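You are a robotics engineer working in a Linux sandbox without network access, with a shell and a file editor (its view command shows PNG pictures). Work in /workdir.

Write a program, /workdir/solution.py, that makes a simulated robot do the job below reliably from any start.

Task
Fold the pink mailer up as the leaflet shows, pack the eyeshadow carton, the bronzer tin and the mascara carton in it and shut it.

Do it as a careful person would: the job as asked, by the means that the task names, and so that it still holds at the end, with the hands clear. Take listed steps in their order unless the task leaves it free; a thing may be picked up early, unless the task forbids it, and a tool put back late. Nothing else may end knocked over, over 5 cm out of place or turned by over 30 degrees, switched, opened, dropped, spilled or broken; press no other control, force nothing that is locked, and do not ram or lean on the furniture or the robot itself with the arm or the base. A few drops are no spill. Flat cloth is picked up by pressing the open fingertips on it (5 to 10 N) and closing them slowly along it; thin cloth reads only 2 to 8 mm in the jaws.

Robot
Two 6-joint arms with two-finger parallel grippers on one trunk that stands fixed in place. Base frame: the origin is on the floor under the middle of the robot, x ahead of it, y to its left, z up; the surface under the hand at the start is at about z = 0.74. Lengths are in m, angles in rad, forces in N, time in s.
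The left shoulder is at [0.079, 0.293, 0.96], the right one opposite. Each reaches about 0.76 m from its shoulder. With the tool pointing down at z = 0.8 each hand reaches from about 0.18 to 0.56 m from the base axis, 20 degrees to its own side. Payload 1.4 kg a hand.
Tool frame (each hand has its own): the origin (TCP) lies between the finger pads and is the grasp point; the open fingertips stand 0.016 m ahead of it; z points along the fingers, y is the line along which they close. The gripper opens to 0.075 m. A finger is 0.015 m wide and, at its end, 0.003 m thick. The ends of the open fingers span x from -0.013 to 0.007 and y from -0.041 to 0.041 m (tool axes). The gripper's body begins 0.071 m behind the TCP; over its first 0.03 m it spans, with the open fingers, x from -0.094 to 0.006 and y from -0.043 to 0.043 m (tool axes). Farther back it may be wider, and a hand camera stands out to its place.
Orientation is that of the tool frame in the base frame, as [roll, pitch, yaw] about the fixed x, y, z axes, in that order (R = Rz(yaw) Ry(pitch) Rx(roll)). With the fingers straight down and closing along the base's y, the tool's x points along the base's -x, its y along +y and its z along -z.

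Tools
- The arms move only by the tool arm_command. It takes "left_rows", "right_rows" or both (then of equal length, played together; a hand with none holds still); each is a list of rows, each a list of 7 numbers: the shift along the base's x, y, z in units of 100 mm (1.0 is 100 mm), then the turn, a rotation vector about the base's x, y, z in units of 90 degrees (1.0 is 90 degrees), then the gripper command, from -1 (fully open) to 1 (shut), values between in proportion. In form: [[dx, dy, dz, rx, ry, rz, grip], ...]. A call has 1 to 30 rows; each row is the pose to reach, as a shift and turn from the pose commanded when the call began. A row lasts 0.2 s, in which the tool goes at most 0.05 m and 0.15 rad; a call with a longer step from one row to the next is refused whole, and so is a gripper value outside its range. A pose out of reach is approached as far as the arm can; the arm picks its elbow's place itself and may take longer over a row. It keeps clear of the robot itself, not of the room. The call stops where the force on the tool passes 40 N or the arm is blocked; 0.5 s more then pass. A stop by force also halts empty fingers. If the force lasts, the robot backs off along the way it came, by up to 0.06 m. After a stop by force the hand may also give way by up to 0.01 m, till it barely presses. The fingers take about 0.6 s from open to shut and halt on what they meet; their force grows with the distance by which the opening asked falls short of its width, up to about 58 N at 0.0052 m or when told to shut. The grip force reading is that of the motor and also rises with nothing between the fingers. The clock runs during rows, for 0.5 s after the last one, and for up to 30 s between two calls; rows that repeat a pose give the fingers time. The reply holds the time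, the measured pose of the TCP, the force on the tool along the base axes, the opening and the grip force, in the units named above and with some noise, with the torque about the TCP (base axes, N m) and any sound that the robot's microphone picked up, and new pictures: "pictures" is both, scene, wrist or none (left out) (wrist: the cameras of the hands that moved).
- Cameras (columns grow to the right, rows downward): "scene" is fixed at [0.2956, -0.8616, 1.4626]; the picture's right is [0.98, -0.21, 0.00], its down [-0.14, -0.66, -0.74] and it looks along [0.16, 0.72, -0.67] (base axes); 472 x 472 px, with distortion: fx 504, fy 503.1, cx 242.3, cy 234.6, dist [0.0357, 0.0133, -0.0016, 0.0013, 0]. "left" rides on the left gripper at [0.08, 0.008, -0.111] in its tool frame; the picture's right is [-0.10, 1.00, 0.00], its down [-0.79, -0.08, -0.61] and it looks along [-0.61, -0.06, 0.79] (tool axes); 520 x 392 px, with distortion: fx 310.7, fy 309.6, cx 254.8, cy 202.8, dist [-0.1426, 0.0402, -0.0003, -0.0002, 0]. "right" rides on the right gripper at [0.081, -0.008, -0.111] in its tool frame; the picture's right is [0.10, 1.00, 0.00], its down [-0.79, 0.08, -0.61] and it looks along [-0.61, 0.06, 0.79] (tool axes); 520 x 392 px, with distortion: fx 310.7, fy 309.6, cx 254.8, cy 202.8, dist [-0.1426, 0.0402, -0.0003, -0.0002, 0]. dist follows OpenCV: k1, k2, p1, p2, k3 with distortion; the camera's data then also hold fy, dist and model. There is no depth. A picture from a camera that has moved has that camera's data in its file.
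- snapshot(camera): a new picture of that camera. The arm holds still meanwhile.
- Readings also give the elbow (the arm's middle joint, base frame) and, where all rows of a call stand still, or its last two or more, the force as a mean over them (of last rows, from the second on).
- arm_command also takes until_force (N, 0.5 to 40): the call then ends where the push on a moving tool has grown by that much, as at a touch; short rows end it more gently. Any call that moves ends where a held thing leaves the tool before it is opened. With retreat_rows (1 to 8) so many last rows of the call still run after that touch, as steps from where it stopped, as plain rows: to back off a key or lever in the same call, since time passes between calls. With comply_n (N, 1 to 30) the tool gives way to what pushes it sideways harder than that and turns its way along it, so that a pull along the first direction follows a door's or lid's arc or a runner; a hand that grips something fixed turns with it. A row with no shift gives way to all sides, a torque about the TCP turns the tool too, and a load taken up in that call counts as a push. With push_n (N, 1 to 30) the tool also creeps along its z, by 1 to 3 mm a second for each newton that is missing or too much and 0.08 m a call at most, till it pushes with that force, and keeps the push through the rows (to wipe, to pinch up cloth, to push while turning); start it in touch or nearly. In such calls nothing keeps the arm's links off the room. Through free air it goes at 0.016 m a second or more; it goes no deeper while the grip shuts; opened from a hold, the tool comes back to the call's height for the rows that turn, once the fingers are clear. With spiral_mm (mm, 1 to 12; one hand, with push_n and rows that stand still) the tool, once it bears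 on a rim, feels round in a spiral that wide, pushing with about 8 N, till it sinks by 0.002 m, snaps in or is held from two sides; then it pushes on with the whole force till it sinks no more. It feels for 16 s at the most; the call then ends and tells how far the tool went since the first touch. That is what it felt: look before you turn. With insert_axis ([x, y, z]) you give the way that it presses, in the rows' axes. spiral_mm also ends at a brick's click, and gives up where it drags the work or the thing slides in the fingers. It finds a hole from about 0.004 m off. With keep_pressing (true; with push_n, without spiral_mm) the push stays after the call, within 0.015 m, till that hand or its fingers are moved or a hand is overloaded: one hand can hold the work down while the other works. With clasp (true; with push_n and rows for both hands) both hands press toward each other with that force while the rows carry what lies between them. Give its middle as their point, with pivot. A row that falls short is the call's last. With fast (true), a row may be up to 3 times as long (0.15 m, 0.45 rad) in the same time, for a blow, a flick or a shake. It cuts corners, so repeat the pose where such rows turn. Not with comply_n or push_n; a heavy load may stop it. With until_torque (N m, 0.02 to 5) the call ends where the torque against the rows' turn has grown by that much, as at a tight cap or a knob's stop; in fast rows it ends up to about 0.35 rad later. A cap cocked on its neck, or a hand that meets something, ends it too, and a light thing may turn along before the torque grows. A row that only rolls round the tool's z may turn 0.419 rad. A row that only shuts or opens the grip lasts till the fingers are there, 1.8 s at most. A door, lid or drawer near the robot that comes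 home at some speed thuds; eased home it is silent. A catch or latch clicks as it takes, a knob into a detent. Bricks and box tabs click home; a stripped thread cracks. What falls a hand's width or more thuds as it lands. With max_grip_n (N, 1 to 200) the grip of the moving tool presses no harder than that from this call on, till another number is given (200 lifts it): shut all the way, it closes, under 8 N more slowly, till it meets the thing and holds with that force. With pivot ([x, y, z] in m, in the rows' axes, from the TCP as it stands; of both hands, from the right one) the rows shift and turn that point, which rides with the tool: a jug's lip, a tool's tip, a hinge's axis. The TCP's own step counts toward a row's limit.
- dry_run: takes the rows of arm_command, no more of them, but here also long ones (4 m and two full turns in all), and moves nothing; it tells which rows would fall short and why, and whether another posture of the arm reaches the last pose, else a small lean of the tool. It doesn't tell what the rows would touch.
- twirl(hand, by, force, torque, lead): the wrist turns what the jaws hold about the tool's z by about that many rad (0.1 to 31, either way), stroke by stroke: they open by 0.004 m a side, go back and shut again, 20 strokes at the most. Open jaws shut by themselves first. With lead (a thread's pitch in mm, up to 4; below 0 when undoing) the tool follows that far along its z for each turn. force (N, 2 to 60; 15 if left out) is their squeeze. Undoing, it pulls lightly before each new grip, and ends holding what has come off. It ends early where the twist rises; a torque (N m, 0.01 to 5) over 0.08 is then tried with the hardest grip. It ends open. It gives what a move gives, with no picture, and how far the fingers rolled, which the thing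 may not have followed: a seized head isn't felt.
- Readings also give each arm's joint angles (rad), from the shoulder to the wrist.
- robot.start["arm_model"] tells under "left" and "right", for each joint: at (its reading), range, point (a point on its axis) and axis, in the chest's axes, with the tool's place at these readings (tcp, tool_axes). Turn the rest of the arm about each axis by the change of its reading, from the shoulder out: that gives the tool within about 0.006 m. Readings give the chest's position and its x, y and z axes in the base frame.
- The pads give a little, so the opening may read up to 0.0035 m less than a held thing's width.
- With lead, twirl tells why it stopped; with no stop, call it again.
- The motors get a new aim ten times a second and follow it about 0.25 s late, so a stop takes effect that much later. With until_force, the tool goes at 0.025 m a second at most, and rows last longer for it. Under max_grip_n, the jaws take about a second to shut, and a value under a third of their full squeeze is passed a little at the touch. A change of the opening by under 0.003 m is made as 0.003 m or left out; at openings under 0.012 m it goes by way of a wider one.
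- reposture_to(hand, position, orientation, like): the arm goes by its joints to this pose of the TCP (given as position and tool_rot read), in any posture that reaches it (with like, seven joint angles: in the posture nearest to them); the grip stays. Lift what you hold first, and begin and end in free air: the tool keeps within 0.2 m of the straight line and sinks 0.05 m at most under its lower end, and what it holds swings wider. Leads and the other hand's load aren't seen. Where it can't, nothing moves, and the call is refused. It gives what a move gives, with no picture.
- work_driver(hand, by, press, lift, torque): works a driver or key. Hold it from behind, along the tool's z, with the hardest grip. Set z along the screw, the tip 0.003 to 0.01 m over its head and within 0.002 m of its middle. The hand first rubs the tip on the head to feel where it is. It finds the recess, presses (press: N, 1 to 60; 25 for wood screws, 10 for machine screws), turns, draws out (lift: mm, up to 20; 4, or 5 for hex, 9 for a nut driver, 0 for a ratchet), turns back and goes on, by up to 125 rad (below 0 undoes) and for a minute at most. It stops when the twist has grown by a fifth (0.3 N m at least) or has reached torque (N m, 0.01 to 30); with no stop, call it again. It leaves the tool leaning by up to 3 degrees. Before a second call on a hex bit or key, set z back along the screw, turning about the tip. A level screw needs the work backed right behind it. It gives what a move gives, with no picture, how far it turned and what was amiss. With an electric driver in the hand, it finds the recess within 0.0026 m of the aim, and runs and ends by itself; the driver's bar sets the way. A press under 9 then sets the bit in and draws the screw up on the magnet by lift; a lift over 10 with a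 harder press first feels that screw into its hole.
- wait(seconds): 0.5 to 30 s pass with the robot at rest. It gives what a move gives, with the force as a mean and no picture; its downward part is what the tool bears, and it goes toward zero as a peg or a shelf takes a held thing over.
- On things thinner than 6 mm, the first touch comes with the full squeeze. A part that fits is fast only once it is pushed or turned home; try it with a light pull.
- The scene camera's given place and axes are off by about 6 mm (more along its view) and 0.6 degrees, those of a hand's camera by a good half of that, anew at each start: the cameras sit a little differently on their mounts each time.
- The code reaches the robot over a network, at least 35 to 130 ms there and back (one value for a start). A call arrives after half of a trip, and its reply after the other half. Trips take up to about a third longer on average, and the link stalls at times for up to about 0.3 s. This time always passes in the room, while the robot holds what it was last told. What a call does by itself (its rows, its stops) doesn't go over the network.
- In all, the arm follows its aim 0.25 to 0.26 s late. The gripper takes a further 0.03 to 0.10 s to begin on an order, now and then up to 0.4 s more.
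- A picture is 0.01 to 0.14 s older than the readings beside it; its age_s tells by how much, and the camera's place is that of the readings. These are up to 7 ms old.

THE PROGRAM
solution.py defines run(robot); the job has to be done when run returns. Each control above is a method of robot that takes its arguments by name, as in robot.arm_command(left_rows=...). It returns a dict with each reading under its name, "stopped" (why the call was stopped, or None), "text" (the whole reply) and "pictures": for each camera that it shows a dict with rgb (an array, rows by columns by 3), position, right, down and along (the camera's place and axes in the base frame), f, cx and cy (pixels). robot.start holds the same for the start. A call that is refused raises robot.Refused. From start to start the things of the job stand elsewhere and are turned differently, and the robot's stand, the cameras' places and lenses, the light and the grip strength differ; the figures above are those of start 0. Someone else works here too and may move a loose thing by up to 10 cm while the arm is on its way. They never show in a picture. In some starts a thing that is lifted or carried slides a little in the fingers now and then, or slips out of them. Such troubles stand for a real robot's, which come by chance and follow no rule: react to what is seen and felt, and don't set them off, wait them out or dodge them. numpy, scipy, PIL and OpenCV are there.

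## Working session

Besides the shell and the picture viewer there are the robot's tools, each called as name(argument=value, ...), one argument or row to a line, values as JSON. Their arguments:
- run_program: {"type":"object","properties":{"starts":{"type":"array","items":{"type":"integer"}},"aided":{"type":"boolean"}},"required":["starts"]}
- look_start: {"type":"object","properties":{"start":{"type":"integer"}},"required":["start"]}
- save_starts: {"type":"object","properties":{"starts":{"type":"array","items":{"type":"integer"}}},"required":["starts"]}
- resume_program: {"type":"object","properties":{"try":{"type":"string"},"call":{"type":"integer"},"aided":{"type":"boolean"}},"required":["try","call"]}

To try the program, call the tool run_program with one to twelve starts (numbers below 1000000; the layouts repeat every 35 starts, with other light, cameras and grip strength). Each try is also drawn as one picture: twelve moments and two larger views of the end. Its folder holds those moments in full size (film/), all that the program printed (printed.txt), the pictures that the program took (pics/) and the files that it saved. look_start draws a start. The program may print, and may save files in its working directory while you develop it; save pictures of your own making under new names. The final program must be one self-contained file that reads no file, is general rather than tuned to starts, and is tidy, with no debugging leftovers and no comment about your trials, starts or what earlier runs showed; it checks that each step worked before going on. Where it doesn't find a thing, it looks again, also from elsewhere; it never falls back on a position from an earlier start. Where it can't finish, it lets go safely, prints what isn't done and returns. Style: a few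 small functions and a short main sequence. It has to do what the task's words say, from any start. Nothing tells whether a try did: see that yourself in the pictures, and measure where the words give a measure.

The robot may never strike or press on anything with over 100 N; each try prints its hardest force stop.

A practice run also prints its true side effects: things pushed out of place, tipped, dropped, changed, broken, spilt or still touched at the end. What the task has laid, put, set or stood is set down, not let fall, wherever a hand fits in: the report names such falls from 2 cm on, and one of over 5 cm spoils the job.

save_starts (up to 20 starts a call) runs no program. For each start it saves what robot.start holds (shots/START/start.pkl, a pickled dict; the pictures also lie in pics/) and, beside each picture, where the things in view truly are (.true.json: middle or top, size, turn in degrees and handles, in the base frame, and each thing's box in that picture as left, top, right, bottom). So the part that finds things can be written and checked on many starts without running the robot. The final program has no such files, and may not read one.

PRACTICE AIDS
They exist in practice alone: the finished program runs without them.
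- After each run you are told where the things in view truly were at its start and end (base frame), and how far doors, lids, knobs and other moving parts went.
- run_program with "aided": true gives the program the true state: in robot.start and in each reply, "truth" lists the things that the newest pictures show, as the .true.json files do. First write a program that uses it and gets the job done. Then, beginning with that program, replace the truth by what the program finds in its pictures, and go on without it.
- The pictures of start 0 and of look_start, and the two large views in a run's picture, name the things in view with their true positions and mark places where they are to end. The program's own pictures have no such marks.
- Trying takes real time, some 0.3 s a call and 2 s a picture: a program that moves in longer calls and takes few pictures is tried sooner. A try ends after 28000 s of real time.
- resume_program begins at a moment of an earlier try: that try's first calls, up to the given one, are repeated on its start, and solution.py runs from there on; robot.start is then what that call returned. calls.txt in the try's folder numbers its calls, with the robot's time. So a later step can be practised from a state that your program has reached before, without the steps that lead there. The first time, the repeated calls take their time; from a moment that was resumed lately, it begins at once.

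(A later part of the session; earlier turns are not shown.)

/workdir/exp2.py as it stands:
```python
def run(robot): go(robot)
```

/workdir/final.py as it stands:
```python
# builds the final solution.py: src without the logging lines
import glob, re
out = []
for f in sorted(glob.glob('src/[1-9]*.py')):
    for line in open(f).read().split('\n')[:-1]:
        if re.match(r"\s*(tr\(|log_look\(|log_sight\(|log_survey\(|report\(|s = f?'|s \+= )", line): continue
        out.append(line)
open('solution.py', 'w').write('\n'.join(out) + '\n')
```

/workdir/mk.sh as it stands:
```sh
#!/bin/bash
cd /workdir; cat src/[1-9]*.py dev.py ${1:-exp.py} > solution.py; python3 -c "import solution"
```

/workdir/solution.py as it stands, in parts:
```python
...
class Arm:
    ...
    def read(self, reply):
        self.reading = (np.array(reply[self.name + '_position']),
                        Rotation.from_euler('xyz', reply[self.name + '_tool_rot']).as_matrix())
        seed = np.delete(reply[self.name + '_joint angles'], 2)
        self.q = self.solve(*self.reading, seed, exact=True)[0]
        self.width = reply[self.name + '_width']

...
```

run_program(
  starts=[106,116,82],
  aided=true,
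)

```text
start 106: the program ran to its end; ended at 1371 s after 565 calls; force stops 0; side effects: none; picture: runs/093_start106/film.png
truly, at the start (base frame, m): pink mailer middle [0.399, 0.072, 0.741], turned -122.0 degrees; eyeshadow carton middle [0.328, 0.341, 0.748], turned -81.0 degrees; pink mailer inside top [0.402, 0.07, 0.743], turned -122.0 degrees; bronzer tin middle [0.516, 0.394, 0.748], turned -129.0 degrees; mascara carton middle [0.434, -0.413, 0.749], turned 70.0 degrees; pink mailer right wall top middle [0.308, -0.075, 0.741], turned to 0.0 degrees (shut 90.0, open 0.0); pink mailer right inner wall middle [0.287, -0.107, 0.741], turned to 0.0 degrees (shut 90.0, open 0.0); pink mailer right outer wall middle [0.328, -0.042, 0.741], turned to -0.0 degrees (shut 90.0, open 0.0); pink mailer right front ear middle [0.258, 0.018, 0.741], turned to -0.0 degrees (shut 90.0, open 0.0); pink mailer left front ear middle [0.385, 0.222, 0.741], turned to -0.0 degrees (shut 90.0, open 0.0); pink mailer right back ear middle [0.412, -0.077, 0.741], turned to 0.0 degrees (shut 90.0, open 0.0); pink mailer front wall middle [0.321, 0.121, 0.741], turned to 0.0 degrees (shut 90.0, open 0.0); pink mailer left outer wall middle [0.469, 0.186, 0.741], turned to -0.0 degrees (shut 90.0, open 0.0); pink mailer left wall top middle [0.49, 0.219, 0.741], turned to 0.0 degrees (shut 90.0, open 0.0); pink mailer back wall middle [0.477, 0.024, 0.741], turned to -0.0 degrees (shut 90.0, open 0.0); pink mailer left inner wall middle [0.51, 0.252, 0.741], turned to 0.0 degrees (shut 90.0, open 0.0)
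truly, at the end (base frame, m): pink mailer left wall top middle [0.361, 0.096, 0.813], turned to 89.6 degrees (shut 90.0, open 0.0); pink mailer right wall top middle [0.383, -0.093, 0.813], turned to 90.3 degrees (shut 90.0, open 0.0); pink mailer left outer wall middle [0.361, 0.1, 0.777], turned to 89.6 degrees (shut 90.0, open 0.0); pink mailer right outer wall middle [0.383, -0.096, 0.777], turned to 89.6 degrees (shut 90.0, open 0.0); pink mailer left inner wall middle [0.361, 0.093, 0.778], turned to 89.9 degrees (shut 90.0, open 0.0); pink mailer left lid wing middle [0.364, 0.088, 0.784], turned to 91.2 degrees (shut 90.0, open 0.0); pink mailer right inner wall middle [0.382, -0.089, 0.778], turned to 89.2 degrees (shut 90.0, open 0.0); pink mailer right lid wing middle [0.383, -0.083, 0.784], turned to 92.8 degrees (shut 90.0, open 0.0); pink mailer lid middle [0.372, 0.002, 0.81], turned to 91.3 degrees (shut 90.0, open 0.0); pink mailer front wall middle [0.315, -0.005, 0.777], turned to 89.3 degrees (shut 90.0, open 0.0); red t-shirt middle [0.603, 0.564, 0.784], its own corners (two of the hem, then the upper outer ends) [[0.61, 0.47, 0.743], [0.584, 0.574, 0.742], [0.731, 0.483, 0.752], [0.543, 0.495, 0.741]], the middle of its top edge [0.634, 0.674, 0.745], 11% lying open
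truly, parts that move: pink mailer right wall top turns from 90 (shut) to 0 (open) degrees: 0 at the start, -0.1 to 99.2 on the way, 90.3 at the end; pink mailer right inner wall turns from 90 (shut) to 0 (open) degrees: 0 at the start, 0 to 106.5 on the way, 89.2 at the end; pink mailer right outer wall turns from 90 (shut) to 0 (open) degrees: -0 at the start, -0.3 to 90.4 on the way, 89.6 at the end; pink mailer right front ear turns from 90 (shut) to 0 (open) degrees: -0 at the start, -56.4 to 157.5 on the way, 89.5 at the end; pink mailer left front ear turns from 90 (shut) to 0 (open) degrees: -0 at the start, -56.4 to 156.2 on the way, 89.5 at the end; pink mailer right back ear turns from 90 (shut) to 0 (open) degrees: 0 at the start, -38.1 to 154.6 on the way, 89.5 at the end; pink mailer front wall turns from 90 (shut) to 0 (open) degrees: 0 at the start, 0 to 154.5 on the way, 89.3 at the end; pink mailer left outer wall turns from 90 (shut) to 0 (open) degrees: -0 at the start, -0.1 to 90.6 on the way, 89.6 at the end
[s0 call 53 t=78]
[s1 call 78 t=138]
[s2 call 144 t=325]
[s3 call 181 t=430]
[s4 call 256 t=662]
[s5 call 294 t=752]
[s6 call 352 t=898]
[s7 call 404 t=1008]
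[s8 call 426 t=1049]
430 TROUBLE the bronzer tin is no longer there
454 TROUBLE the bronzer tin is not in the fingers
[s9 call 491 t=1156]
[s10 call 537 t=1282]
[s11 call 565 t=1371]
DONE

start 116: the program ran to its end; ended at 1256 s after 512 calls; force stops 0; side effects: none; picture: runs/093_start116/film.png
truly, at the start (base frame, m): pink mailer middle [0.401, -0.114, 0.741], turned -86.0 degrees; eyeshadow carton middle [0.44, 0.213, 0.748], turned -69.0 degrees; pink mailer inside top [0.405, -0.114, 0.743], turned -86.0 degrees; bronzer tin middle [0.569, 0.196, 0.748], turned 148.0 degrees; mascara carton middle [0.445, -0.45, 0.749], turned -27.0 degrees; pink mailer front wall middle [0.309, -0.121, 0.741], turned to -0.0 degrees (shut 90.0, open 0.0); pink mailer right front ear middle [0.32, -0.241, 0.741], turned to -0.0 degrees (shut 90.0, open 0.0); pink mailer right outer wall middle [0.411, -0.248, 0.741], turned to -0.0 degrees (shut 90.0, open 0.0); pink mailer left front ear middle [0.301, -0.002, 0.741], turned to -0.0 degrees (shut 90.0, open 0.0); pink mailer right wall top middle [0.414, -0.287, 0.741], turned to 0.0 degrees (shut 90.0, open 0.0); pink mailer right inner wall middle [0.417, -0.325, 0.741], turned to 0.0 degrees (shut 90.0, open 0.0); pink mailer left outer wall middle [0.39, 0.019, 0.741], turned to -0.0 degrees (shut 90.0, open 0.0); pink mailer back wall middle [0.493, -0.107, 0.741], turned to -0.0 degrees (shut 90.0, open 0.0); pink mailer right back ear middle [0.501, -0.227, 0.741], turned to 0.0 degrees (shut 90.0, open 0.0); pink mailer left wall top middle [0.387, 0.058, 0.741], turned to 0.0 degrees (shut 90.0, open 0.0); pink mailer left back ear middle [0.482, 0.013, 0.741], turned to 0.0 degrees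 (shut 90.0, open 0.0)
truly, at the end (base frame, m): pink mailer middle [0.363, 0.001, 0.741], turned -86.0 degrees; pink mailer left wall top middle [0.356, 0.096, 0.813], turned to 89.1 degrees (shut 90.0, open 0.0); pink mailer right wall top middle [0.37, -0.094, 0.812], turned to 90.4 degrees (shut 90.0, open 0.0); pink mailer left outer wall middle [0.355, 0.099, 0.777], turned to 89.6 degrees (shut 90.0, open 0.0); pink mailer right outer wall middle [0.37, -0.097, 0.777], turned to 89.6 degrees (shut 90.0, open 0.0); pink mailer left inner wall middle [0.356, 0.092, 0.778], turned to 90.3 degrees (shut 90.0, open 0.0); pink mailer left lid wing middle [0.358, 0.087, 0.784], turned to 90.5 degrees (shut 90.0, open 0.0); pink mailer right lid wing middle [0.371, -0.086, 0.784], turned to 90.3 degrees (shut 90.0, open 0.0); pink mailer right inner wall middle [0.369, -0.09, 0.778], turned to 89.0 degrees (shut 90.0, open 0.0); pink mailer lid middle [0.363, 0.001, 0.81], turned to 91.5 degrees (shut 90.0, open 0.0); pink mailer front wall middle [0.306, -0.003, 0.777], turned to 89.4 degrees (shut 90.0, open 0.0); red t-shirt middle [0.653, 0.464, 0.784], its own corners (two of the hem, then the upper outer ends) [[0.66, 0.37, 0.743], [0.634, 0.474, 0.742], [0.781, 0.383, 0.752], [0.593, 0.395, 0.741]], the middle of its top edge [0.684, 0.574, 0.745], 12% lying open
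truly, parts that move: pink mailer front wall turns from 90 (shut) to 0 (open) degrees: -0 at the start, -0 to 153.8 on the way, 89.4 at the end; pink mailer right front ear turns from 90 (shut) to 0 (open) degrees: -0 at the start, -53.7 to 160.7 on the way, 89.5 at the end; pink mailer right outer wall turns from 90 (shut) to 0 (open) degrees: -0 at the start, -0.5 to 90.4 on the way, 89.6 at the end; pink mailer left front ear turns from 90 (shut) to 0 (open) degrees: -0 at the start, -53.7 to 156.9 on the way, 89.5 at the end; pink mailer right wall top turns from 90 (shut) to 0 (open) degrees: 0 at the start, -0.1 to 99.5 on the way, 90.4 at the end; pink mailer right inner wall turns from 90 (shut) to 0 (open) degrees: 0 at the start, 0 to 107.3 on the way, 89 at the end; pink mailer left outer wall turns from 90 (shut) to 0 (open) degrees: -0 at the start, -0.4 to 90.4 on the way, 89.6 at the end; pink mailer back wall turns from 90 (shut) to 0 (open) degrees: -0 at the start, -0.8 to 153.9 on the way, 90.9 at the end
[s0 call 53 t=76]
[s1 call 97 t=175]
[s2 call 157 t=348]
[s3 call 184 t=432]
[s4 call 259 t=664]
[s5 call 297 t=754]
[s6 call 356 t=897]
[s7 call 408 t=1004]
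[s8 call 430 t=1044]
[s9 call 452 t=1082]
[s10 call 498 t=1209]
[s11 call 512 t=1256]
DONE

start 82: the program ran to its end; ended at 1195 s after 500 calls; force stops 0; side effects: none; picture: runs/093_start82/film.png
truly, at the start (base frame, m): pink mailer middle [0.461, 0.094, 0.741], turned -121.0 degrees; eyeshadow carton middle [0.432, 0.375, 0.748], turned 144.0 degrees; pink mailer inside top [0.465, 0.091, 0.743], turned -121.0 degrees; bronzer tin middle [0.587, 0.409, 0.748], turned 60.0 degrees; mascara carton middle [0.447, -0.389, 0.749], turned -178.0 degrees; pink mailer right inner wall middle [0.354, -0.088, 0.741], turned to 0.0 degrees (shut 90.0, open 0.0); pink mailer right wall top middle [0.373, -0.055, 0.741], turned to 0.0 degrees (shut 90.0, open 0.0); pink mailer right front ear middle [0.322, 0.036, 0.741], turned to -0.0 degrees (shut 90.0, open 0.0); pink mailer right outer wall middle [0.393, -0.022, 0.741], turned to -0.0 degrees (shut 90.0, open 0.0); pink mailer right back ear middle [0.478, -0.056, 0.741], turned to 0.0 degrees (shut 90.0, open 0.0); pink mailer front wall middle [0.382, 0.14, 0.741], turned to 0.0 degrees (shut 90.0, open 0.0); pink mailer right lid wing middle [0.56, -0.097, 0.741], turned to 0.0 degrees (shut 90.0, open 0.0); pink mailer back wall middle [0.541, 0.047, 0.741], turned to -0.0 degrees (shut 90.0, open 0.0); pink mailer lid middle [0.618, 0.001, 0.741], turned to -0.0 degrees (shut 90.0, open 0.0); pink mailer left front ear middle [0.444, 0.243, 0.741], turned to -0.0 degrees (shut 90.0, open 0.0)
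truly, at the end (base frame, m): pink mailer left wall top middle [0.352, 0.103, 0.813], turned to 89.7 degrees (shut 90.0, open 0.0); pink mailer right wall top middle [0.374, -0.086, 0.813], turned to 90.4 degrees (shut 90.0, open 0.0); pink mailer left outer wall middle [0.351, 0.106, 0.777], turned to 89.6 degrees (shut 90.0, open 0.0); pink mailer right outer wall middle [0.374, -0.089, 0.777], turned to 89.6 degrees (shut 90.0, open 0.0); pink mailer left inner wall middle [0.352, 0.099, 0.778], turned to 89.7 degrees (shut 90.0, open 0.0); pink mailer left lid wing middle [0.354, 0.094, 0.784], turned to 91.5 degrees (shut 90.0, open 0.0); pink mailer right inner wall middle [0.374, -0.082, 0.778], turned to 89.1 degrees (shut 90.0, open 0.0); pink mailer lid middle [0.363, 0.008, 0.81], turned to 91.3 degrees (shut 90.0, open 0.0); pink mailer front wall middle [0.306, 0.002, 0.777], turned to 89.3 degrees (shut 90.0, open 0.0)
truly, parts that move: pink mailer right inner wall turns from 90 (shut) to 0 (open) degrees: 0 at the start, 0 to 107.6 on the way, 89.1 at the end; pink mailer right wall top turns from 90 (shut) to 0 (open) degrees: 0 at the start, -0.1 to 99.4 on the way, 90.4 at the end; pink mailer right front ear turns from 90 (shut) to 0 (open) degrees: -0 at the start, -58.3 to 156.8 on the way, 89.5 at the end; pink mailer right outer wall turns from 90 (shut) to 0 (open) degrees: -0 at the start, -0.3 to 90.4 on the way, 89.6 at the end; pink mailer right back ear turns from 90 (shut) to 0 (open) degrees: 0 at the start, -46.3 to 156 on the way, 89.5 at the end; pink mailer front wall turns from 90 (shut) to 0 (open) degrees: 0 at the start, 0 to 155.1 on the way, 89.3 at the end; pink mailer right lid wing turns from 90 (shut) to 0 (open) degrees: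 0 at the start, 0 to 153.3 on the way, 90.7 at the end; pink mailer back wall turns from 90 (shut) to 0 (open) degrees: -0 at the start, -0 to 152.9 on the way, 91.1 at the end
[s0 call 53 t=75]
83 TROUBLE the bronzer tin is not in the fingers
[s1 call 100 t=171]
[s2 call 147 t=302]
[s3 call 174 t=385]
[s4 call 249 t=614]
[s5 call 287 t=703]
[s6 call 344 t=844]
[s7 call 396 t=946]
[s8 call 418 t=986]
[s9 call 440 t=1024]
[s10 call 486 t=1148]
[s11 call 500 t=1195]
DONE
```

```bash
cd /workdir; cp tmp/final_v3.py solution.py; for d in runs/093*; do echo $d; grep "misfit\|in step\|TROUBLE\|lid down\|wing [lr]\|inside" $d/log.txt | cut -c1-95; grep -c "passed its limit" $d/log.txt; done
```

```text
runs/093_start106
53 misfit [2 3 2 4 1 3 2 3 3 4 3 1 1 2 1 2 2 1 2 3 1 1] @399,72,0,-122,0 eyes=328,341,8,-81,0 b
401 inside mascara carton 0.55 [ 3. 40.] @378,2,0,-89,0 masc=418,-2,12,91,0
423 inside eyeshadow carton 2.03 [ 34. -11.] @374,0,0,-87,0 lid=-1 eyes=371,-34,11,-88,0 masc=4
430 TROUBLE the bronzer tin is no longer there 
445 inside bronzer tin 0.13 [-44.  -9.] 
454 TROUBLE the bronzer tin is not in the fingers 
469 inside bronzer tin 0.15 [-44.  -9.] 
488 inside bronzer tin 1.25 [-41. -11.] @372,0,0,-86,0 BW=89 lid=-1 bron=365,40,11,145,0
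497 left wing l[-51.  37. 122.] e[-1. -1.  1.] LLW=152 lid=-4
511 right wing r[ 50.  39. 119.] e[-0.  1. -2.] lid=-4 RLW=156 eyes=371,-34,11,-86,0 masc=414,0
545 left wing l[-51.  37. 123.] e[-1.  1.  2.] @378,3,0,-85,0 LLW=153 TF=67 eyes=377,-31,11,-86
557 lid down [ 2. -3.  4.] @375,2,0,-84,0 BW=91 lid=45 TF=126 eyes=375,-32,11,-85,0 bron=368,42
558 lid down [ 8. -4. -2.] @372,2,0,-83,0 lid=91 TF=88 eyes=373,-34,11,-85,0 bron=365,41,11,148
0
runs/093_start116
53 misfit [3 2 1 1 2 5 2 3 3 2 2 2 3 2 1 2 3 2 3 2 2 3 2] @401,-114,0,-86,0 eyes=440,213,8,-69,
405 inside mascara carton 0.47 [10. 42.] @370,6,0,-89,0 masc=411,6,12,91,0
427 inside eyeshadow carton 2.03 [32. -8.] @368,4,0,-88,0 lid=-1 eyes=363,-24,11,-88,0 masc=409
449 inside bronzer tin 1.25 [-46.  -6.] @366,4,0,-86,0 BW=89 lid=-1
458 left wing l[-50.  39. 121.] e[-0.  1. -0.] LLW=153 lid=-4
472 right wing r[ 52.  37. 119.] e[ 2.  1. -2.] lid=-4 RLW=152 bron=361,52,11,80,0
504 lid down [-1. -4.  4.] @365,2,0,-86,0 BW=91 lid=47 TF=120
505 lid down [ 8. -5. -2.] @363,1,0,-86,0 lid=91 TF=88 eyes=360,-28,11,-87,0 bron=358,49,11,81,
0
runs/093_start82
53 misfit [3 3 3 2 1 3 3 3 1 1 4 3 2 1 2 0 1 2 2 2 2 2 1] @461,94,0,-121,0 eyes=432,375,8,144,0
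83 TROUBLE the bronzer tin is not in the fingers 
393 inside mascara carton 0.44 [20. 39.] masc=412,8,12,-88,0
415 inside eyeshadow carton 1.83 [32. -7.] @370,11,0,-88,0 lid=-1
437 inside bronzer tin 1.11 [-41. -10.] @369,10,0,-86,0 BW=89 lid=-1 eyes=367,-22,11,94,0 bron=
446 left wing l[-50.  39. 122.] e[-0.  1.  1.] LLW=154 lid=-4 masc=412,10,12,-86,0
460 right wing r[ 51.  38. 120.] e[ 1.  1. -2.] lid=-4 RLW=153
492 lid down [-4. -8.  2.] @366,10,0,-84,0 BW=91 lid=49 TF=119 eyes=366,-22,11,96,0 bron=357,50
493 lid down [ 6. -7. -3.] @363,8,0,-83,0 lid=91 TF=88 eyes=363,-24,11,97,0 bron=354,49,11,-24,
0
```

```bash
cd /workdir; awk '$1>=426 && $1<=484' runs/093_start106/log.txt | cut -c1-130; awk '$1>=70 && $1<=97' runs/093_start82/log.txt | cut -c1-130; ./mk.sh exp2.py
```

```text
426 == 378,-2,-88 err 3,0,-0.6 | 
428 items [517. 387. 200.] 
430 TROUBLE the bronzer tin is no longer there 
442 == 379,-2,-88 err 3,1,-0.7 | 
445 inside bronzer tin 0.13 [-44.  -9.] 
447 items [519. 387. 171.] 
454 picked bronzer tin w14.9 h1.9 bron=417,397,8,-129,0
454 TROUBLE the bronzer tin is not in the fingers 
466 == 379,-3,-88 err 3,0,-0.6 | 
469 inside bronzer tin 0.15 [-44.  -9.] 
471 items [421. 389.  51.] 
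478 picked bronzer tin w52.1 h0.7 bron=415,396,31,-129,0
483 set bronzer tin w52.5 e[ 1. -1.  3.] BW=87 lid=-9 bron=367,40,11,144,0
75 items [ 440. -399.    0.] [440. 373.   0.] [598. 389.  29.] 
83 picked bronzer tin w14.9 h7.4 bron=530,388,8,56,0
83 TROUBLE the bronzer tin is not in the fingers 
97 items [ 441. -399.    1.] [440. 373.  -1.] [540. 370. 129.] 
```

resume_program(
  try="090_start116",
  call=378,
  aided=true,
)

```text
start 116: the program ran to its end; ended at 1293 s after 158 calls; force stops 3, the hardest at 45 N; side effects: none; picture: runs/094_start116/film.png
truly, at the start (base frame, m): pink mailer middle [0.401, -0.114, 0.741], turned -86.0 degrees; eyeshadow carton middle [0.44, 0.213, 0.748], turned -69.0 degrees; pink mailer inside top [0.405, -0.114, 0.743], turned -86.0 degrees; bronzer tin middle [0.569, 0.196, 0.748], turned 148.0 degrees; mascara carton middle [0.445, -0.45, 0.749], turned -27.0 degrees; pink mailer front wall middle [0.309, -0.121, 0.741], turned to -0.0 degrees (shut 90.0, open 0.0); pink mailer right front ear middle [0.32, -0.241, 0.741], turned to -0.0 degrees (shut 90.0, open 0.0); pink mailer right outer wall middle [0.411, -0.248, 0.741], turned to -0.0 degrees (shut 90.0, open 0.0); pink mailer left front ear middle [0.301, -0.002, 0.741], turned to -0.0 degrees (shut 90.0, open 0.0); pink mailer right wall top middle [0.414, -0.287, 0.741], turned to 0.0 degrees (shut 90.0, open 0.0); pink mailer right inner wall middle [0.417, -0.325, 0.741], turned to 0.0 degrees (shut 90.0, open 0.0); pink mailer left outer wall middle [0.39, 0.019, 0.741], turned to -0.0 degrees (shut 90.0, open 0.0); pink mailer back wall middle [0.493, -0.107, 0.741], turned to -0.0 degrees (shut 90.0, open 0.0);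 pink mailer right back ear middle [0.501, -0.227, 0.741], turned to 0.0 degrees (shut 90.0, open 0.0); pink mailer left wall top middle [0.387, 0.058, 0.741], turned to 0.0 degrees (shut 90.0, open 0.0); pink mailer left back ear middle [0.482, 0.013, 0.741], turned to 0.0 degrees (shut 90.0, open 0.0)
truly, at the end (base frame, m): pink mailer left wall top middle [0.352, 0.098, 0.812], turned to 92.4 degrees (shut 90.0, open 0.0); pink mailer right wall top middle [0.369, -0.091, 0.813], turned to 90.0 degrees (shut 90.0, open 0.0); pink mailer left outer wall middle [0.352, 0.102, 0.777], turned to 89.6 degrees (shut 90.0, open 0.0); pink mailer left lid wing middle [0.355, 0.091, 0.784], turned to 89.2 degrees (shut 90.0, open 0.0); pink mailer left inner wall middle [0.353, 0.095, 0.777], turned to 87.0 degrees (shut 90.0, open 0.0); pink mailer right outer wall middle [0.369, -0.095, 0.777], turned to 89.6 degrees (shut 90.0, open 0.0); pink mailer right inner wall middle [0.368, -0.088, 0.778], turned to 89.5 degrees (shut 90.0, open 0.0); pink mailer right lid wing middle [0.369, -0.083, 0.784], turned to 91.2 degrees (shut 90.0, open 0.0); pink mailer lid middle [0.361, 0.004, 0.81], turned to 91.3 degrees (shut 90.0, open 0.0); pink mailer front wall middle [0.304, -0.001, 0.777], turned to 89.3 degrees (shut 90.0, open 0.0); red t-shirt middle [0.653, 0.464, 0.784], its own corners (two of the hem, then the upper outer ends) [[0.66, 0.37, 0.743], [0.634, 0.474, 0.742], [0.781, 0.383, 0.752], [0.593, 0.395, 0.741]], the middle of its top edge [0.684, 0.574, 0.745], 12% lying open
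truly, parts that move: pink mailer front wall turns from 90 (shut) to 0 (open) degrees: -0 at the start, -0 to 154 on the way, 89.3 at the end; pink mailer right front ear turns from 90 (shut) to 0 (open) degrees: -0 at the start, -54.7 to 160.7 on the way, 89.5 at the end; pink mailer right outer wall turns from 90 (shut) to 0 (open) degrees: -0 at the start, -0.5 to 90.4 on the way, 89.6 at the end; pink mailer left front ear turns from 90 (shut) to 0 (open) degrees: -0 at the start, -54.7 to 157 on the way, 89.5 at the end; pink mailer right wall top turns from 90 (shut) to 0 (open) degrees: 0 at the start, -0.1 to 99.5 on the way, 90 at the end; pink mailer right inner wall turns from 90 (shut) to 0 (open) degrees: 0 at the start, 0 to 109.6 on the way, 89.5 at the end; pink mailer left outer wall turns from 90 (shut) to 0 (open) degrees: -0 at the start, -0.2 to 90.5 on the way, 89.6 at the end; pink mailer back wall turns from 90 (shut) to 0 (open) degrees: -0 at the start, -0.6 to 154.1 on the way, 91.1 at the end
from 090_start116/s6 930.8
[s7 call 432 t=1036]
[s8 call 454 t=1077]
[s9 call 476 t=1116]
[s10 call 522 t=1244]
[s11 call 536 t=1292]
DONE
```

```bash
cd /workdir; cp tmp/final_v3.py solution.py; grep "in step\|TROUBLE\|lid down\|wing [lr]\|set \|FAULT" runs/094*/log.txt | cut -c1-90
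```

```text
380 in step left True [-1. -0. -2.] @419,7,0,-89,0 BW=89 FW=89 LBE=90 LFE=90 LIW=87 LOW=90
394 in step right True [ 0.  0. -3.] 
405 set eyeshadow carton w51.5 e[-3.  1.  6.] eyes=431,382,8,0,0
424 set mascara carton w19.4 e[-2. -1.  6.] masc=404,6,15,91,20
446 set eyeshadow carton w50.9 e[ 2. -0.  4.] lid=-8 eyes=363,-24,12,-89,1
468 set bronzer tin w52.2 e[ 2. -2.  3.] BW=87 lid=-9 bron=358,50,11,80,0
482 left wing l[-51.  38. 121.] e[-1.  1. -0.] LLW=150 lid=-4
496 right wing r[ 51.  37. 119.] e[ 1.  0. -2.] lid=-3 RLW=154
528 lid down [-1. -6.  4.] BW=91 lid=47 TF=121 eyes=361,-26,11,-86,0 bron=355,49,11,81,0
529 lid down [10. -4. -2.] @361,3,0,-85,0 lid=91 TF=88 eyes=359,-27,11,-86,0 bron=352,49,1
```

```bash
cd /workdir; python3 final.py; cp solution.py tmp/final_v4.py; wc solution.py; python3 -c "import ast,sys; ast.parse(open('solution.py').read()); import solution; print('ok')"; grep -n -i -E "truth|open\(|pickle|imwrite|checkpoint|debug|start [0-9]|trial" solution.py | head -30; diff tmp/final_v3.py solution.py | head -200
```

```text
 1897 12013 92625 solution.py
ok
750:        trials = [mailer.folded({name: angle}) for angle in np.arange(-40, 100 if name in ('front', 'back') else 125, 4)]
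752:            trials = [each.folded({'floor': 0}) for each in trials] + [mailer.folded({name: tip, 'floor': tip}) for tip in range(4, 60, 4)]
753:        mailer = min(trials, key=lambda each: cost(each) + 0.2 * abs(each.fold[name] - expected[name]))
761:    def cost(trial, lenses=views):
762:        return unexplained(trial, lenses, votes)
764:    def refined(trial):
766:        fit(trial, lenses, (0.01, 0.05), {name: 6 if name in creases else 3 for name in trial.loose}, reaches=(10, 7, 5, 3, 3))
767:        return trial, lenses
769:    def sought_again(trial, lenses):
770:        return sought(trial, expected, lambda each: cost(each, lenses) - 3 * edge_support(each, lenses))
776:    found = [refined(sought_again(*refined(trial))) for trial in (rough, copy.deepcopy(mailer))]
853:        trial = np.clip(via + nudge, low, high)
854:        new = cost(trial)
856:            via, (lack, length) = trial, new
110a111
>         self.in_step = True  # whether `commanded` is exactly what the robot holds as its commanded pose
113c114
<         view = View(start['pictures'][name])
---
>         view, self.exposures = View(start['pictures'][name]), [exposure_of(start['pictures'][name])]
287c288
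<             pressing = np.linalg.norm(arm.push) > 5
---
>             pressing, arm.in_step = np.linalg.norm(arm.push) > 5, False
290c291
<                     self.stand(arm)
---
>                     self.command(arm, arm.q)
294,298c295,303
<     def stand(self, arm):
<         """Makes the pose that the arm has its commanded one."""
<         with contextlib.suppress(self.robot.Refused):
<             self.take(self.robot.reposture_to(hand=arm.name, position=self.reply[arm.name + '_position'],
<                                               orientation=self.reply[arm.name + '_tool_rot'], like=self.reply[arm.name + '_joint angles']))
---
>     def command(self, arm, q):
>         """Makes the pose at these joint angles the arm's commanded one, outright. Returns whether that has worked."""
>         p, R = arm.chain(q)[:2]
>         try:
>             self.take(self.robot.reposture_to(hand=arm.name, position=p.tolist(), like=np.insert(q, 2, 0).tolist(),
>                                               orientation=Rotation.from_matrix(R).as_euler('xyz').tolist()))
>         except self.robot.Refused:
>             return False
>         return not self.reply['stopped']
311c316,318
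<         view = View(self.robot.snapshot(camera=arm.name)['pictures'][arm.name])
---
>         picture = self.robot.snapshot(camera=arm.name)['pictures'][arm.name]
>         arm.exposures.append(exposure_of(picture))
>         view = View(picture, np.median(arm.exposures))
460a468,483
> def developed(rgb, exposure):
>     """The picture at the usual exposure. Where too much light has cut off the red of card or wood, green and blue tell it."""
>     image = cv2.GaussianBlur(rgb.astype(np.float32), (0, 0), 0.7)
>     red, green, blue = np.moveaxis(image + 1, 2, 0)
>     if exposure > 1.22:
>         cut_off = (red > 247) & ((green < 242) | (green > 1.16 * blue))
>         image[..., 0] = np.maximum(image[..., 0], cut_off * 1.42 * green * (blue / green) ** 0.65)
>     return image / np.float32(exposure) + 4
> 
> 
> def exposure_of(picture):
>     """How much brighter than usual a camera shows the table, in the part of its picture that is free of fingers."""
>     green = picture['rgb'][:160, :, 1][View(picture).wood[:160]]
>     return np.clip(np.percentile(green, 70) / 160, 0.55, 1.8) if green.size > 1000 else 1
> 
> 
464c487
<     def __init__(self, picture):
---
>     def __init__(self, picture, exposure=1):
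471c494
<         image = cv2.GaussianBlur(self.rgb.astype(np.float32), (0, 0), 0.7) + 4
---
>         image = developed(self.rgb, exposure)
851a875,876
>     if not arm.in_step:  # rows are relative, so what a stop has left unknown would stay as an offset
>         arm.in_step = rig.command(arm, arm.sent)
1741c1766
<     push_along(rig, arm, [first] + [goal(angle, 2.4) for angle in np.linspace(mailer.fold[name], 152, 9)], hold)
---
>     push_along(rig, arm, [first] + [goal(angle, 2.4) for angle in np.linspace(mailer.fold[name], 150, 9)], hold)
1803,1804c1828,1829
< def gets_down(rig, arm, path):
<     """Takes the hand along the path, and tells whether it has come as low as the path ends."""
---
> def gets_down(rig, arm, path, within):
>     """Takes the hand along the path, and tells whether it has come about as low as the path ends."""
1806c1831
<     return arm.pose()[0][2] < path[-1].p[2] + 0.012
---
>     return arm.pose()[0][2] < path[-1].p[2] + within
1819c1844
<     if tuck and not gets_down(rig, arm, tuck[:6]) and lid < 25:
---
>     if tuck and not gets_down(rig, arm, tuck[:6], 0.012) and lid < 25:
1822c1847
<     if not gets_down(rig, arm, path):
---
>     if not gets_down(rig, arm, path, 0.005):
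```

run_program(
  starts=[117,118,119,120,121,122,123,124,125,126,127,128],
)

```text
start 117: the program ran to its end; ended at 1294 s after 528 calls; force stops 0; side effects: none; picture: runs/095_start117/film.png
truly, at the start (base frame, m): pink mailer middle [0.461, 0.094, 0.741], turned -121.0 degrees; eyeshadow carton middle [0.432, 0.375, 0.748], turned 144.0 degrees; pink mailer inside top [0.465, 0.091, 0.743], turned -121.0 degrees; bronzer tin middle [0.587, 0.409, 0.748], turned 60.0 degrees; mascara carton middle [0.447, -0.389, 0.749], turned -178.0 degrees; pink mailer right front ear middle [0.322, 0.036, 0.741], turned to -0.0 degrees (shut 90.0, open 0.0); pink mailer right inner wall middle [0.354, -0.088, 0.741], turned to 0.0 degrees (shut 90.0, open 0.0); pink mailer right wall top middle [0.373, -0.055, 0.741], turned to 0.0 degrees (shut 90.0, open 0.0); pink mailer right outer wall middle [0.393, -0.022, 0.741], turned to -0.0 degrees (shut 90.0, open 0.0); pink mailer right back ear middle [0.478, -0.056, 0.741], turned to 0.0 degrees (shut 90.0, open 0.0); pink mailer front wall middle [0.382, 0.14, 0.741], turned to 0.0 degrees (shut 90.0, open 0.0); pink mailer left front ear middle [0.444, 0.243, 0.741], turned to -0.0 degrees (shut 90.0, open 0.0); pink mailer back wall middle [0.541, 0.047, 0.741], turned to -0.0 degrees (shut 90.0, open 0.0); pink mailer right lid wing middle [0.56, -0.097, 0.741], turned to 0.0 degrees (shut 90.0, open 0.0); pink mailer left outer wall middle [0.529, 0.209, 0.741], turned to -0.0 degrees (shut 90.0, open 0.0); pink mailer left wall top middle [0.549, 0.242, 0.741], turned to 0.0 degrees (shut 90.0, open 0.0)
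truly, at the end (base frame, m): pink mailer right wall top middle [0.375, -0.088, 0.813], turned to 90.0 degrees (shut 90.0, open 0.0); pink mailer left wall top middle [0.353, 0.101, 0.813], turned to 90.2 degrees (shut 90.0, open 0.0); pink mailer right outer wall middle [0.375, -0.091, 0.777], turned to 89.6 degrees (shut 90.0, open 0.0); pink mailer left outer wall middle [0.352, 0.104, 0.777], turned to 89.6 degrees (shut 90.0, open 0.0); pink mailer right lid wing middle [0.375, -0.08, 0.784], turned to 90.0 degrees (shut 90.0, open 0.0); pink mailer right inner wall middle [0.374, -0.084, 0.778], turned to 89.4 degrees (shut 90.0, open 0.0); pink mailer left lid wing middle [0.355, 0.093, 0.784], turned to 90.0 degrees (shut 90.0, open 0.0); pink mailer left inner wall middle [0.353, 0.097, 0.778], turned to 89.2 degrees (shut 90.0, open 0.0); pink mailer lid middle [0.364, 0.006, 0.81], turned to 91.4 degrees (shut 90.0, open 0.0); pink mailer front wall middle [0.307, 0.0, 0.777], turned to 89.3 degrees (shut 90.0, open 0.0)
truly, parts that move: pink mailer right front ear turns from 90 (shut) to 0 (open) degrees: -0 at the start, -55.3 to 156 on the way, 89.5 at the end; pink mailer right inner wall turns from 90 (shut) to 0 (open) degrees: 0 at the start, 0 to 107.3 on the way, 89.4 at the end; pink mailer right wall top turns from 90 (shut) to 0 (open) degrees: 0 at the start, -0.1 to 99.4 on the way, 90 at the end; pink mailer right outer wall turns from 90 (shut) to 0 (open) degrees: -0 at the start, -0.4 to 90.4 on the way, 89.6 at the end; pink mailer right back ear turns from 90 (shut) to 0 (open) degrees: 0 at the start, -47.1 to 153.8 on the way, 89.5 at the end; pink mailer front wall turns from 90 (shut) to 0 (open) degrees: 0 at the start, 0 to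 154.2 on the way, 89.3 at the end; pink mailer left front ear turns from 90 (shut) to 0 (open) degrees: -0 at the start, -55.3 to 156.9 on the way, 89.5 at the end; pink mailer back wall turns from 90 (shut) to 0 (open) degrees: -0 at the start, -0.4 to 153.1 on the way, 91 at the end
The mailer is folded, packed and shut.

start 118: the program ran to its end; ended at 1368 s after 569 calls; force stops 1, the hardest at 40 N; side effects: none; picture: runs/095_start118/film.png
truly, at the start (base frame, m): pink mailer middle [0.351, 0.12, 0.741], turned -104.0 degrees; eyeshadow carton middle [0.289, 0.372, 0.748], turned -175.0 degrees; pink mailer inside top [0.355, 0.119, 0.743], turned -104.0 degrees; bronzer tin middle [0.513, 0.337, 0.748], turned 104.0 degrees; mascara carton middle [0.424, -0.39, 0.749], turned -120.0 degrees; pink mailer right wall top middle [0.309, -0.048, 0.741], turned to 0.0 degrees (shut 90.0, open 0.0); pink mailer right outer wall middle [0.318, -0.01, 0.741], turned to -0.0 degrees (shut 90.0, open 0.0); pink mailer right inner wall middle [0.3, -0.085, 0.741], turned to 0.0 degrees (shut 90.0, open 0.0); pink mailer right front ear middle [0.234, 0.025, 0.741], turned to -0.0 degrees (shut 90.0, open 0.0); pink mailer left front ear middle [0.292, 0.258, 0.741], turned to -0.0 degrees (shut 90.0, open 0.0); pink mailer right back ear middle [0.409, -0.019, 0.741], turned to 0.0 degrees (shut 90.0, open 0.0); pink mailer left outer wall middle [0.383, 0.25, 0.741], turned to -0.0 degrees (shut 90.0, open 0.0); pink mailer left wall top middle [0.393, 0.287, 0.741], turned to 0.0 degrees (shut 90.0, open 0.0); pink mailer front wall middle [0.262, 0.142, 0.741], turned to 0.0 degrees (shut 90.0, open 0.0); pink mailer left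 inner wall middle [0.402, 0.325, 0.741], turned to 0.0 degrees (shut 90.0, open 0.0); pink mailer back wall middle [0.44, 0.097, 0.741], turned to -0.0 degrees (shut 90.0, open 0.0)
truly, at the end (base frame, m): pink mailer right wall top middle [0.383, -0.098, 0.813], turned to 88.7 degrees (shut 90.0, open 0.0); pink mailer left wall top middle [0.368, 0.092, 0.813], turned to 89.9 degrees (shut 90.0, open 0.0); pink mailer right outer wall middle [0.383, -0.101, 0.777], turned to 89.6 degrees (shut 90.0, open 0.0); pink mailer left outer wall middle [0.368, 0.095, 0.777], turned to 89.6 degrees (shut 90.0, open 0.0); pink mailer right inner wall middle [0.383, -0.094, 0.778], turned to 90.7 degrees (shut 90.0, open 0.0); pink mailer left inner wall middle [0.368, 0.088, 0.778], turned to 89.5 degrees (shut 90.0, open 0.0); pink mailer left lid wing middle [0.37, 0.083, 0.784], turned to 91.9 degrees (shut 90.0, open 0.0); pink mailer lid middle [0.376, -0.003, 0.81], turned to 91.4 degrees (shut 90.0, open 0.0); pink mailer front wall middle [0.319, -0.008, 0.777], turned to 89.3 degrees (shut 90.0, open 0.0); red t-shirt middle [0.553, 0.614, 0.784], its own corners (two of the hem, then the upper outer ends) [[0.56, 0.52, 0.743], [0.534, 0.624, 0.742], [0.681, 0.533, 0.752], [0.493, 0.545, 0.741]], the middle of its top edge [0.584, 0.724, 0.745], 12% lying open
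truly, parts that move: pink mailer right wall top turns from 90 (shut) to 0 (open) degrees: 0 at the start, -0.1 to 99.5 on the way, 88.7 at the end; pink mailer right outer wall turns from 90 (shut) to 0 (open) degrees: -0 at the start, -0.1 to 90.4 on the way, 89.6 at the end; pink mailer right inner wall turns from 90 (shut) to 0 (open) degrees: 0 at the start, 0 to 110.2 on the way, 90.7 at the end; pink mailer right front ear turns from 90 (shut) to 0 (open) degrees: -0 at the start, -43.5 to 157.9 on the way, 89.5 at the end; pink mailer left front ear turns from 90 (shut) to 0 (open) degrees: -0 at the start, -43.5 to 155.3 on the way, 89.5 at the end; pink mailer right back ear turns from 90 (shut) to 0 (open) degrees: 0 at the start, -41.4 to 153.3 on the way, 89.5 at the end; pink mailer left outer wall turns from 90 (shut) to 0 (open) degrees: -0 at the start, -0.5 to 91 on the way, 89.6 at the end; pink mailer left wall top turns from 90 (shut) to 0 (open) degrees: 0 at the start, -0.2 to 90.4 on the way, 89.9 at the end
The mailer is folded, packed and shut.

start 119: the program ran to its end; ended at 1351 s after 545 calls; force stops 0; side effects: none; picture: runs/095_start119/film.png
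truly, at the start (base frame, m): pink mailer middle [0.406, -0.066, 0.741], turned -113.0 degrees; eyeshadow carton middle [0.395, 0.235, 0.748], turned 113.0 degrees; pink mailer inside top [0.41, -0.068, 0.743], turned -113.0 degrees; bronzer tin middle [0.526, 0.26, 0.748], turned -127.0 degrees; mascara carton middle [0.403, -0.422, 0.749], turned 177.0 degrees; pink mailer right front ear middle [0.276, -0.141, 0.741], turned to -0.0 degrees (shut 90.0, open 0.0); pink mailer front wall middle [0.322, -0.03, 0.741], turned to 0.0 degrees (shut 90.0, open 0.0); pink mailer right outer wall middle [0.354, -0.189, 0.741], turned to -0.0 degrees (shut 90.0, open 0.0); pink mailer right wall top middle [0.338, -0.225, 0.741], turned to 0.0 degrees (shut 90.0, open 0.0); pink mailer right inner wall middle [0.324, -0.26, 0.741], turned to 0.0 degrees (shut 90.0, open 0.0); pink mailer right back ear middle [0.442, -0.212, 0.741], turned to 0.0 degrees (shut 90.0, open 0.0); pink mailer left front ear middle [0.37, 0.08, 0.741], turned to -0.0 degrees (shut 90.0, open 0.0); pink mailer back wall middle [0.491, -0.102, 0.741], turned to -0.0 degrees (shut 90.0, open 0.0); pink mailer left wall top middle [0.474, 0.093, 0.741], turned to 0.0 degrees (shut 90.0, open 0.0); pink mailer left outer wall middle [0.458, 0.057, 0.741], turned to -0.0 degrees (shut 90.0, open 0.0); pink mailer left inner wall middle [0.488, 0.128, 0.741], turned to 0.0 degrees (shut 90.0, open 0.0)
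truly, at the end (base frame, m): pink mailer left wall top middle [0.38, 0.091, 0.813], turned to 90.3 degrees (shut 90.0, open 0.0); pink mailer right wall top middle [0.386, -0.1, 0.813], turned to 90.2 degrees (shut 90.0, open 0.0); pink mailer left outer wall middle [0.38, 0.094, 0.777], turned to 89.6 degrees (shut 90.0, open 0.0); pink mailer left inner wall middle [0.38, 0.087, 0.778], turned to 89.2 degrees (shut 90.0, open 0.0); pink mailer right outer wall middle [0.386, -0.103, 0.777], turned to 89.6 degrees (shut 90.0, open 0.0); pink mailer left lid wing middle [0.382, 0.082, 0.784], turned to 92.4 degrees (shut 90.0, open 0.0); pink mailer right inner wall middle [0.385, -0.096, 0.778], turned to 89.3 degrees (shut 90.0, open 0.0); pink mailer lid middle [0.383, -0.004, 0.81], turned to 91.5 degrees (shut 90.0, open 0.0); pink mailer front wall middle [0.326, -0.006, 0.777], turned to 89.4 degrees (shut 90.0, open 0.0); pink mailer back wall middle [0.439, -0.003, 0.777], turned to 90.9 degrees (shut 90.0, open 0.0); red t-shirt middle [0.599, 0.434, 0.775], its own corners (two of the hem, then the upper outer ends) [[0.622, 0.356, 0.742], [0.584, 0.45, 0.742], [0.743, 0.392, 0.753], [0.551, 0.366, 0.741]], the middle of its top edge [0.618, 0.567, 0.744], 13% lying open
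truly, parts that move: pink mailer right front ear turns from 90 (shut) to 0 (open) degrees: -0 at the start, -28 to 155.2 on the way, 89.5 at the end; pink mailer front wall turns from 90 (shut) to 0 (open) degrees: 0 at the start, 0 to 147.3 on the way, 89.4 at the end; pink mailer right outer wall turns from 90 (shut) to 0 (open) degrees: -0 at the start, -0 to 90.4 on the way, 89.6 at the end; pink mailer right wall top turns from 90 (shut) to 0 (open) degrees: 0 at the start, -0.1 to 99.4 on the way, 90.2 at the end; pink mailer right inner wall turns from 90 (shut) to 0 (open) degrees: 0 at the start, -0.1 to 110 on the way, 89.3 at the end; pink mailer right back ear turns from 90 (shut) to 0 (open) degrees: 0 at the start, -38.4 to 154.4 on the way, 89.5 at the end; pink mailer left front ear turns from 90 (shut) to 0 (open) degrees: -0 at the start, -28 to 153.7 on the way, 89.5 at the end; pink mailer back wall turns from 90 (shut) to 0 (open) degrees: -0 at the start, -0.1 to 150.8 on the way, 90.9 at the end
The mailer is folded, packed and shut.

start 120: the program ran to its end; ended at 1403 s after 580 calls; force stops 0; side effects: none; picture: runs/095_start120/film.png
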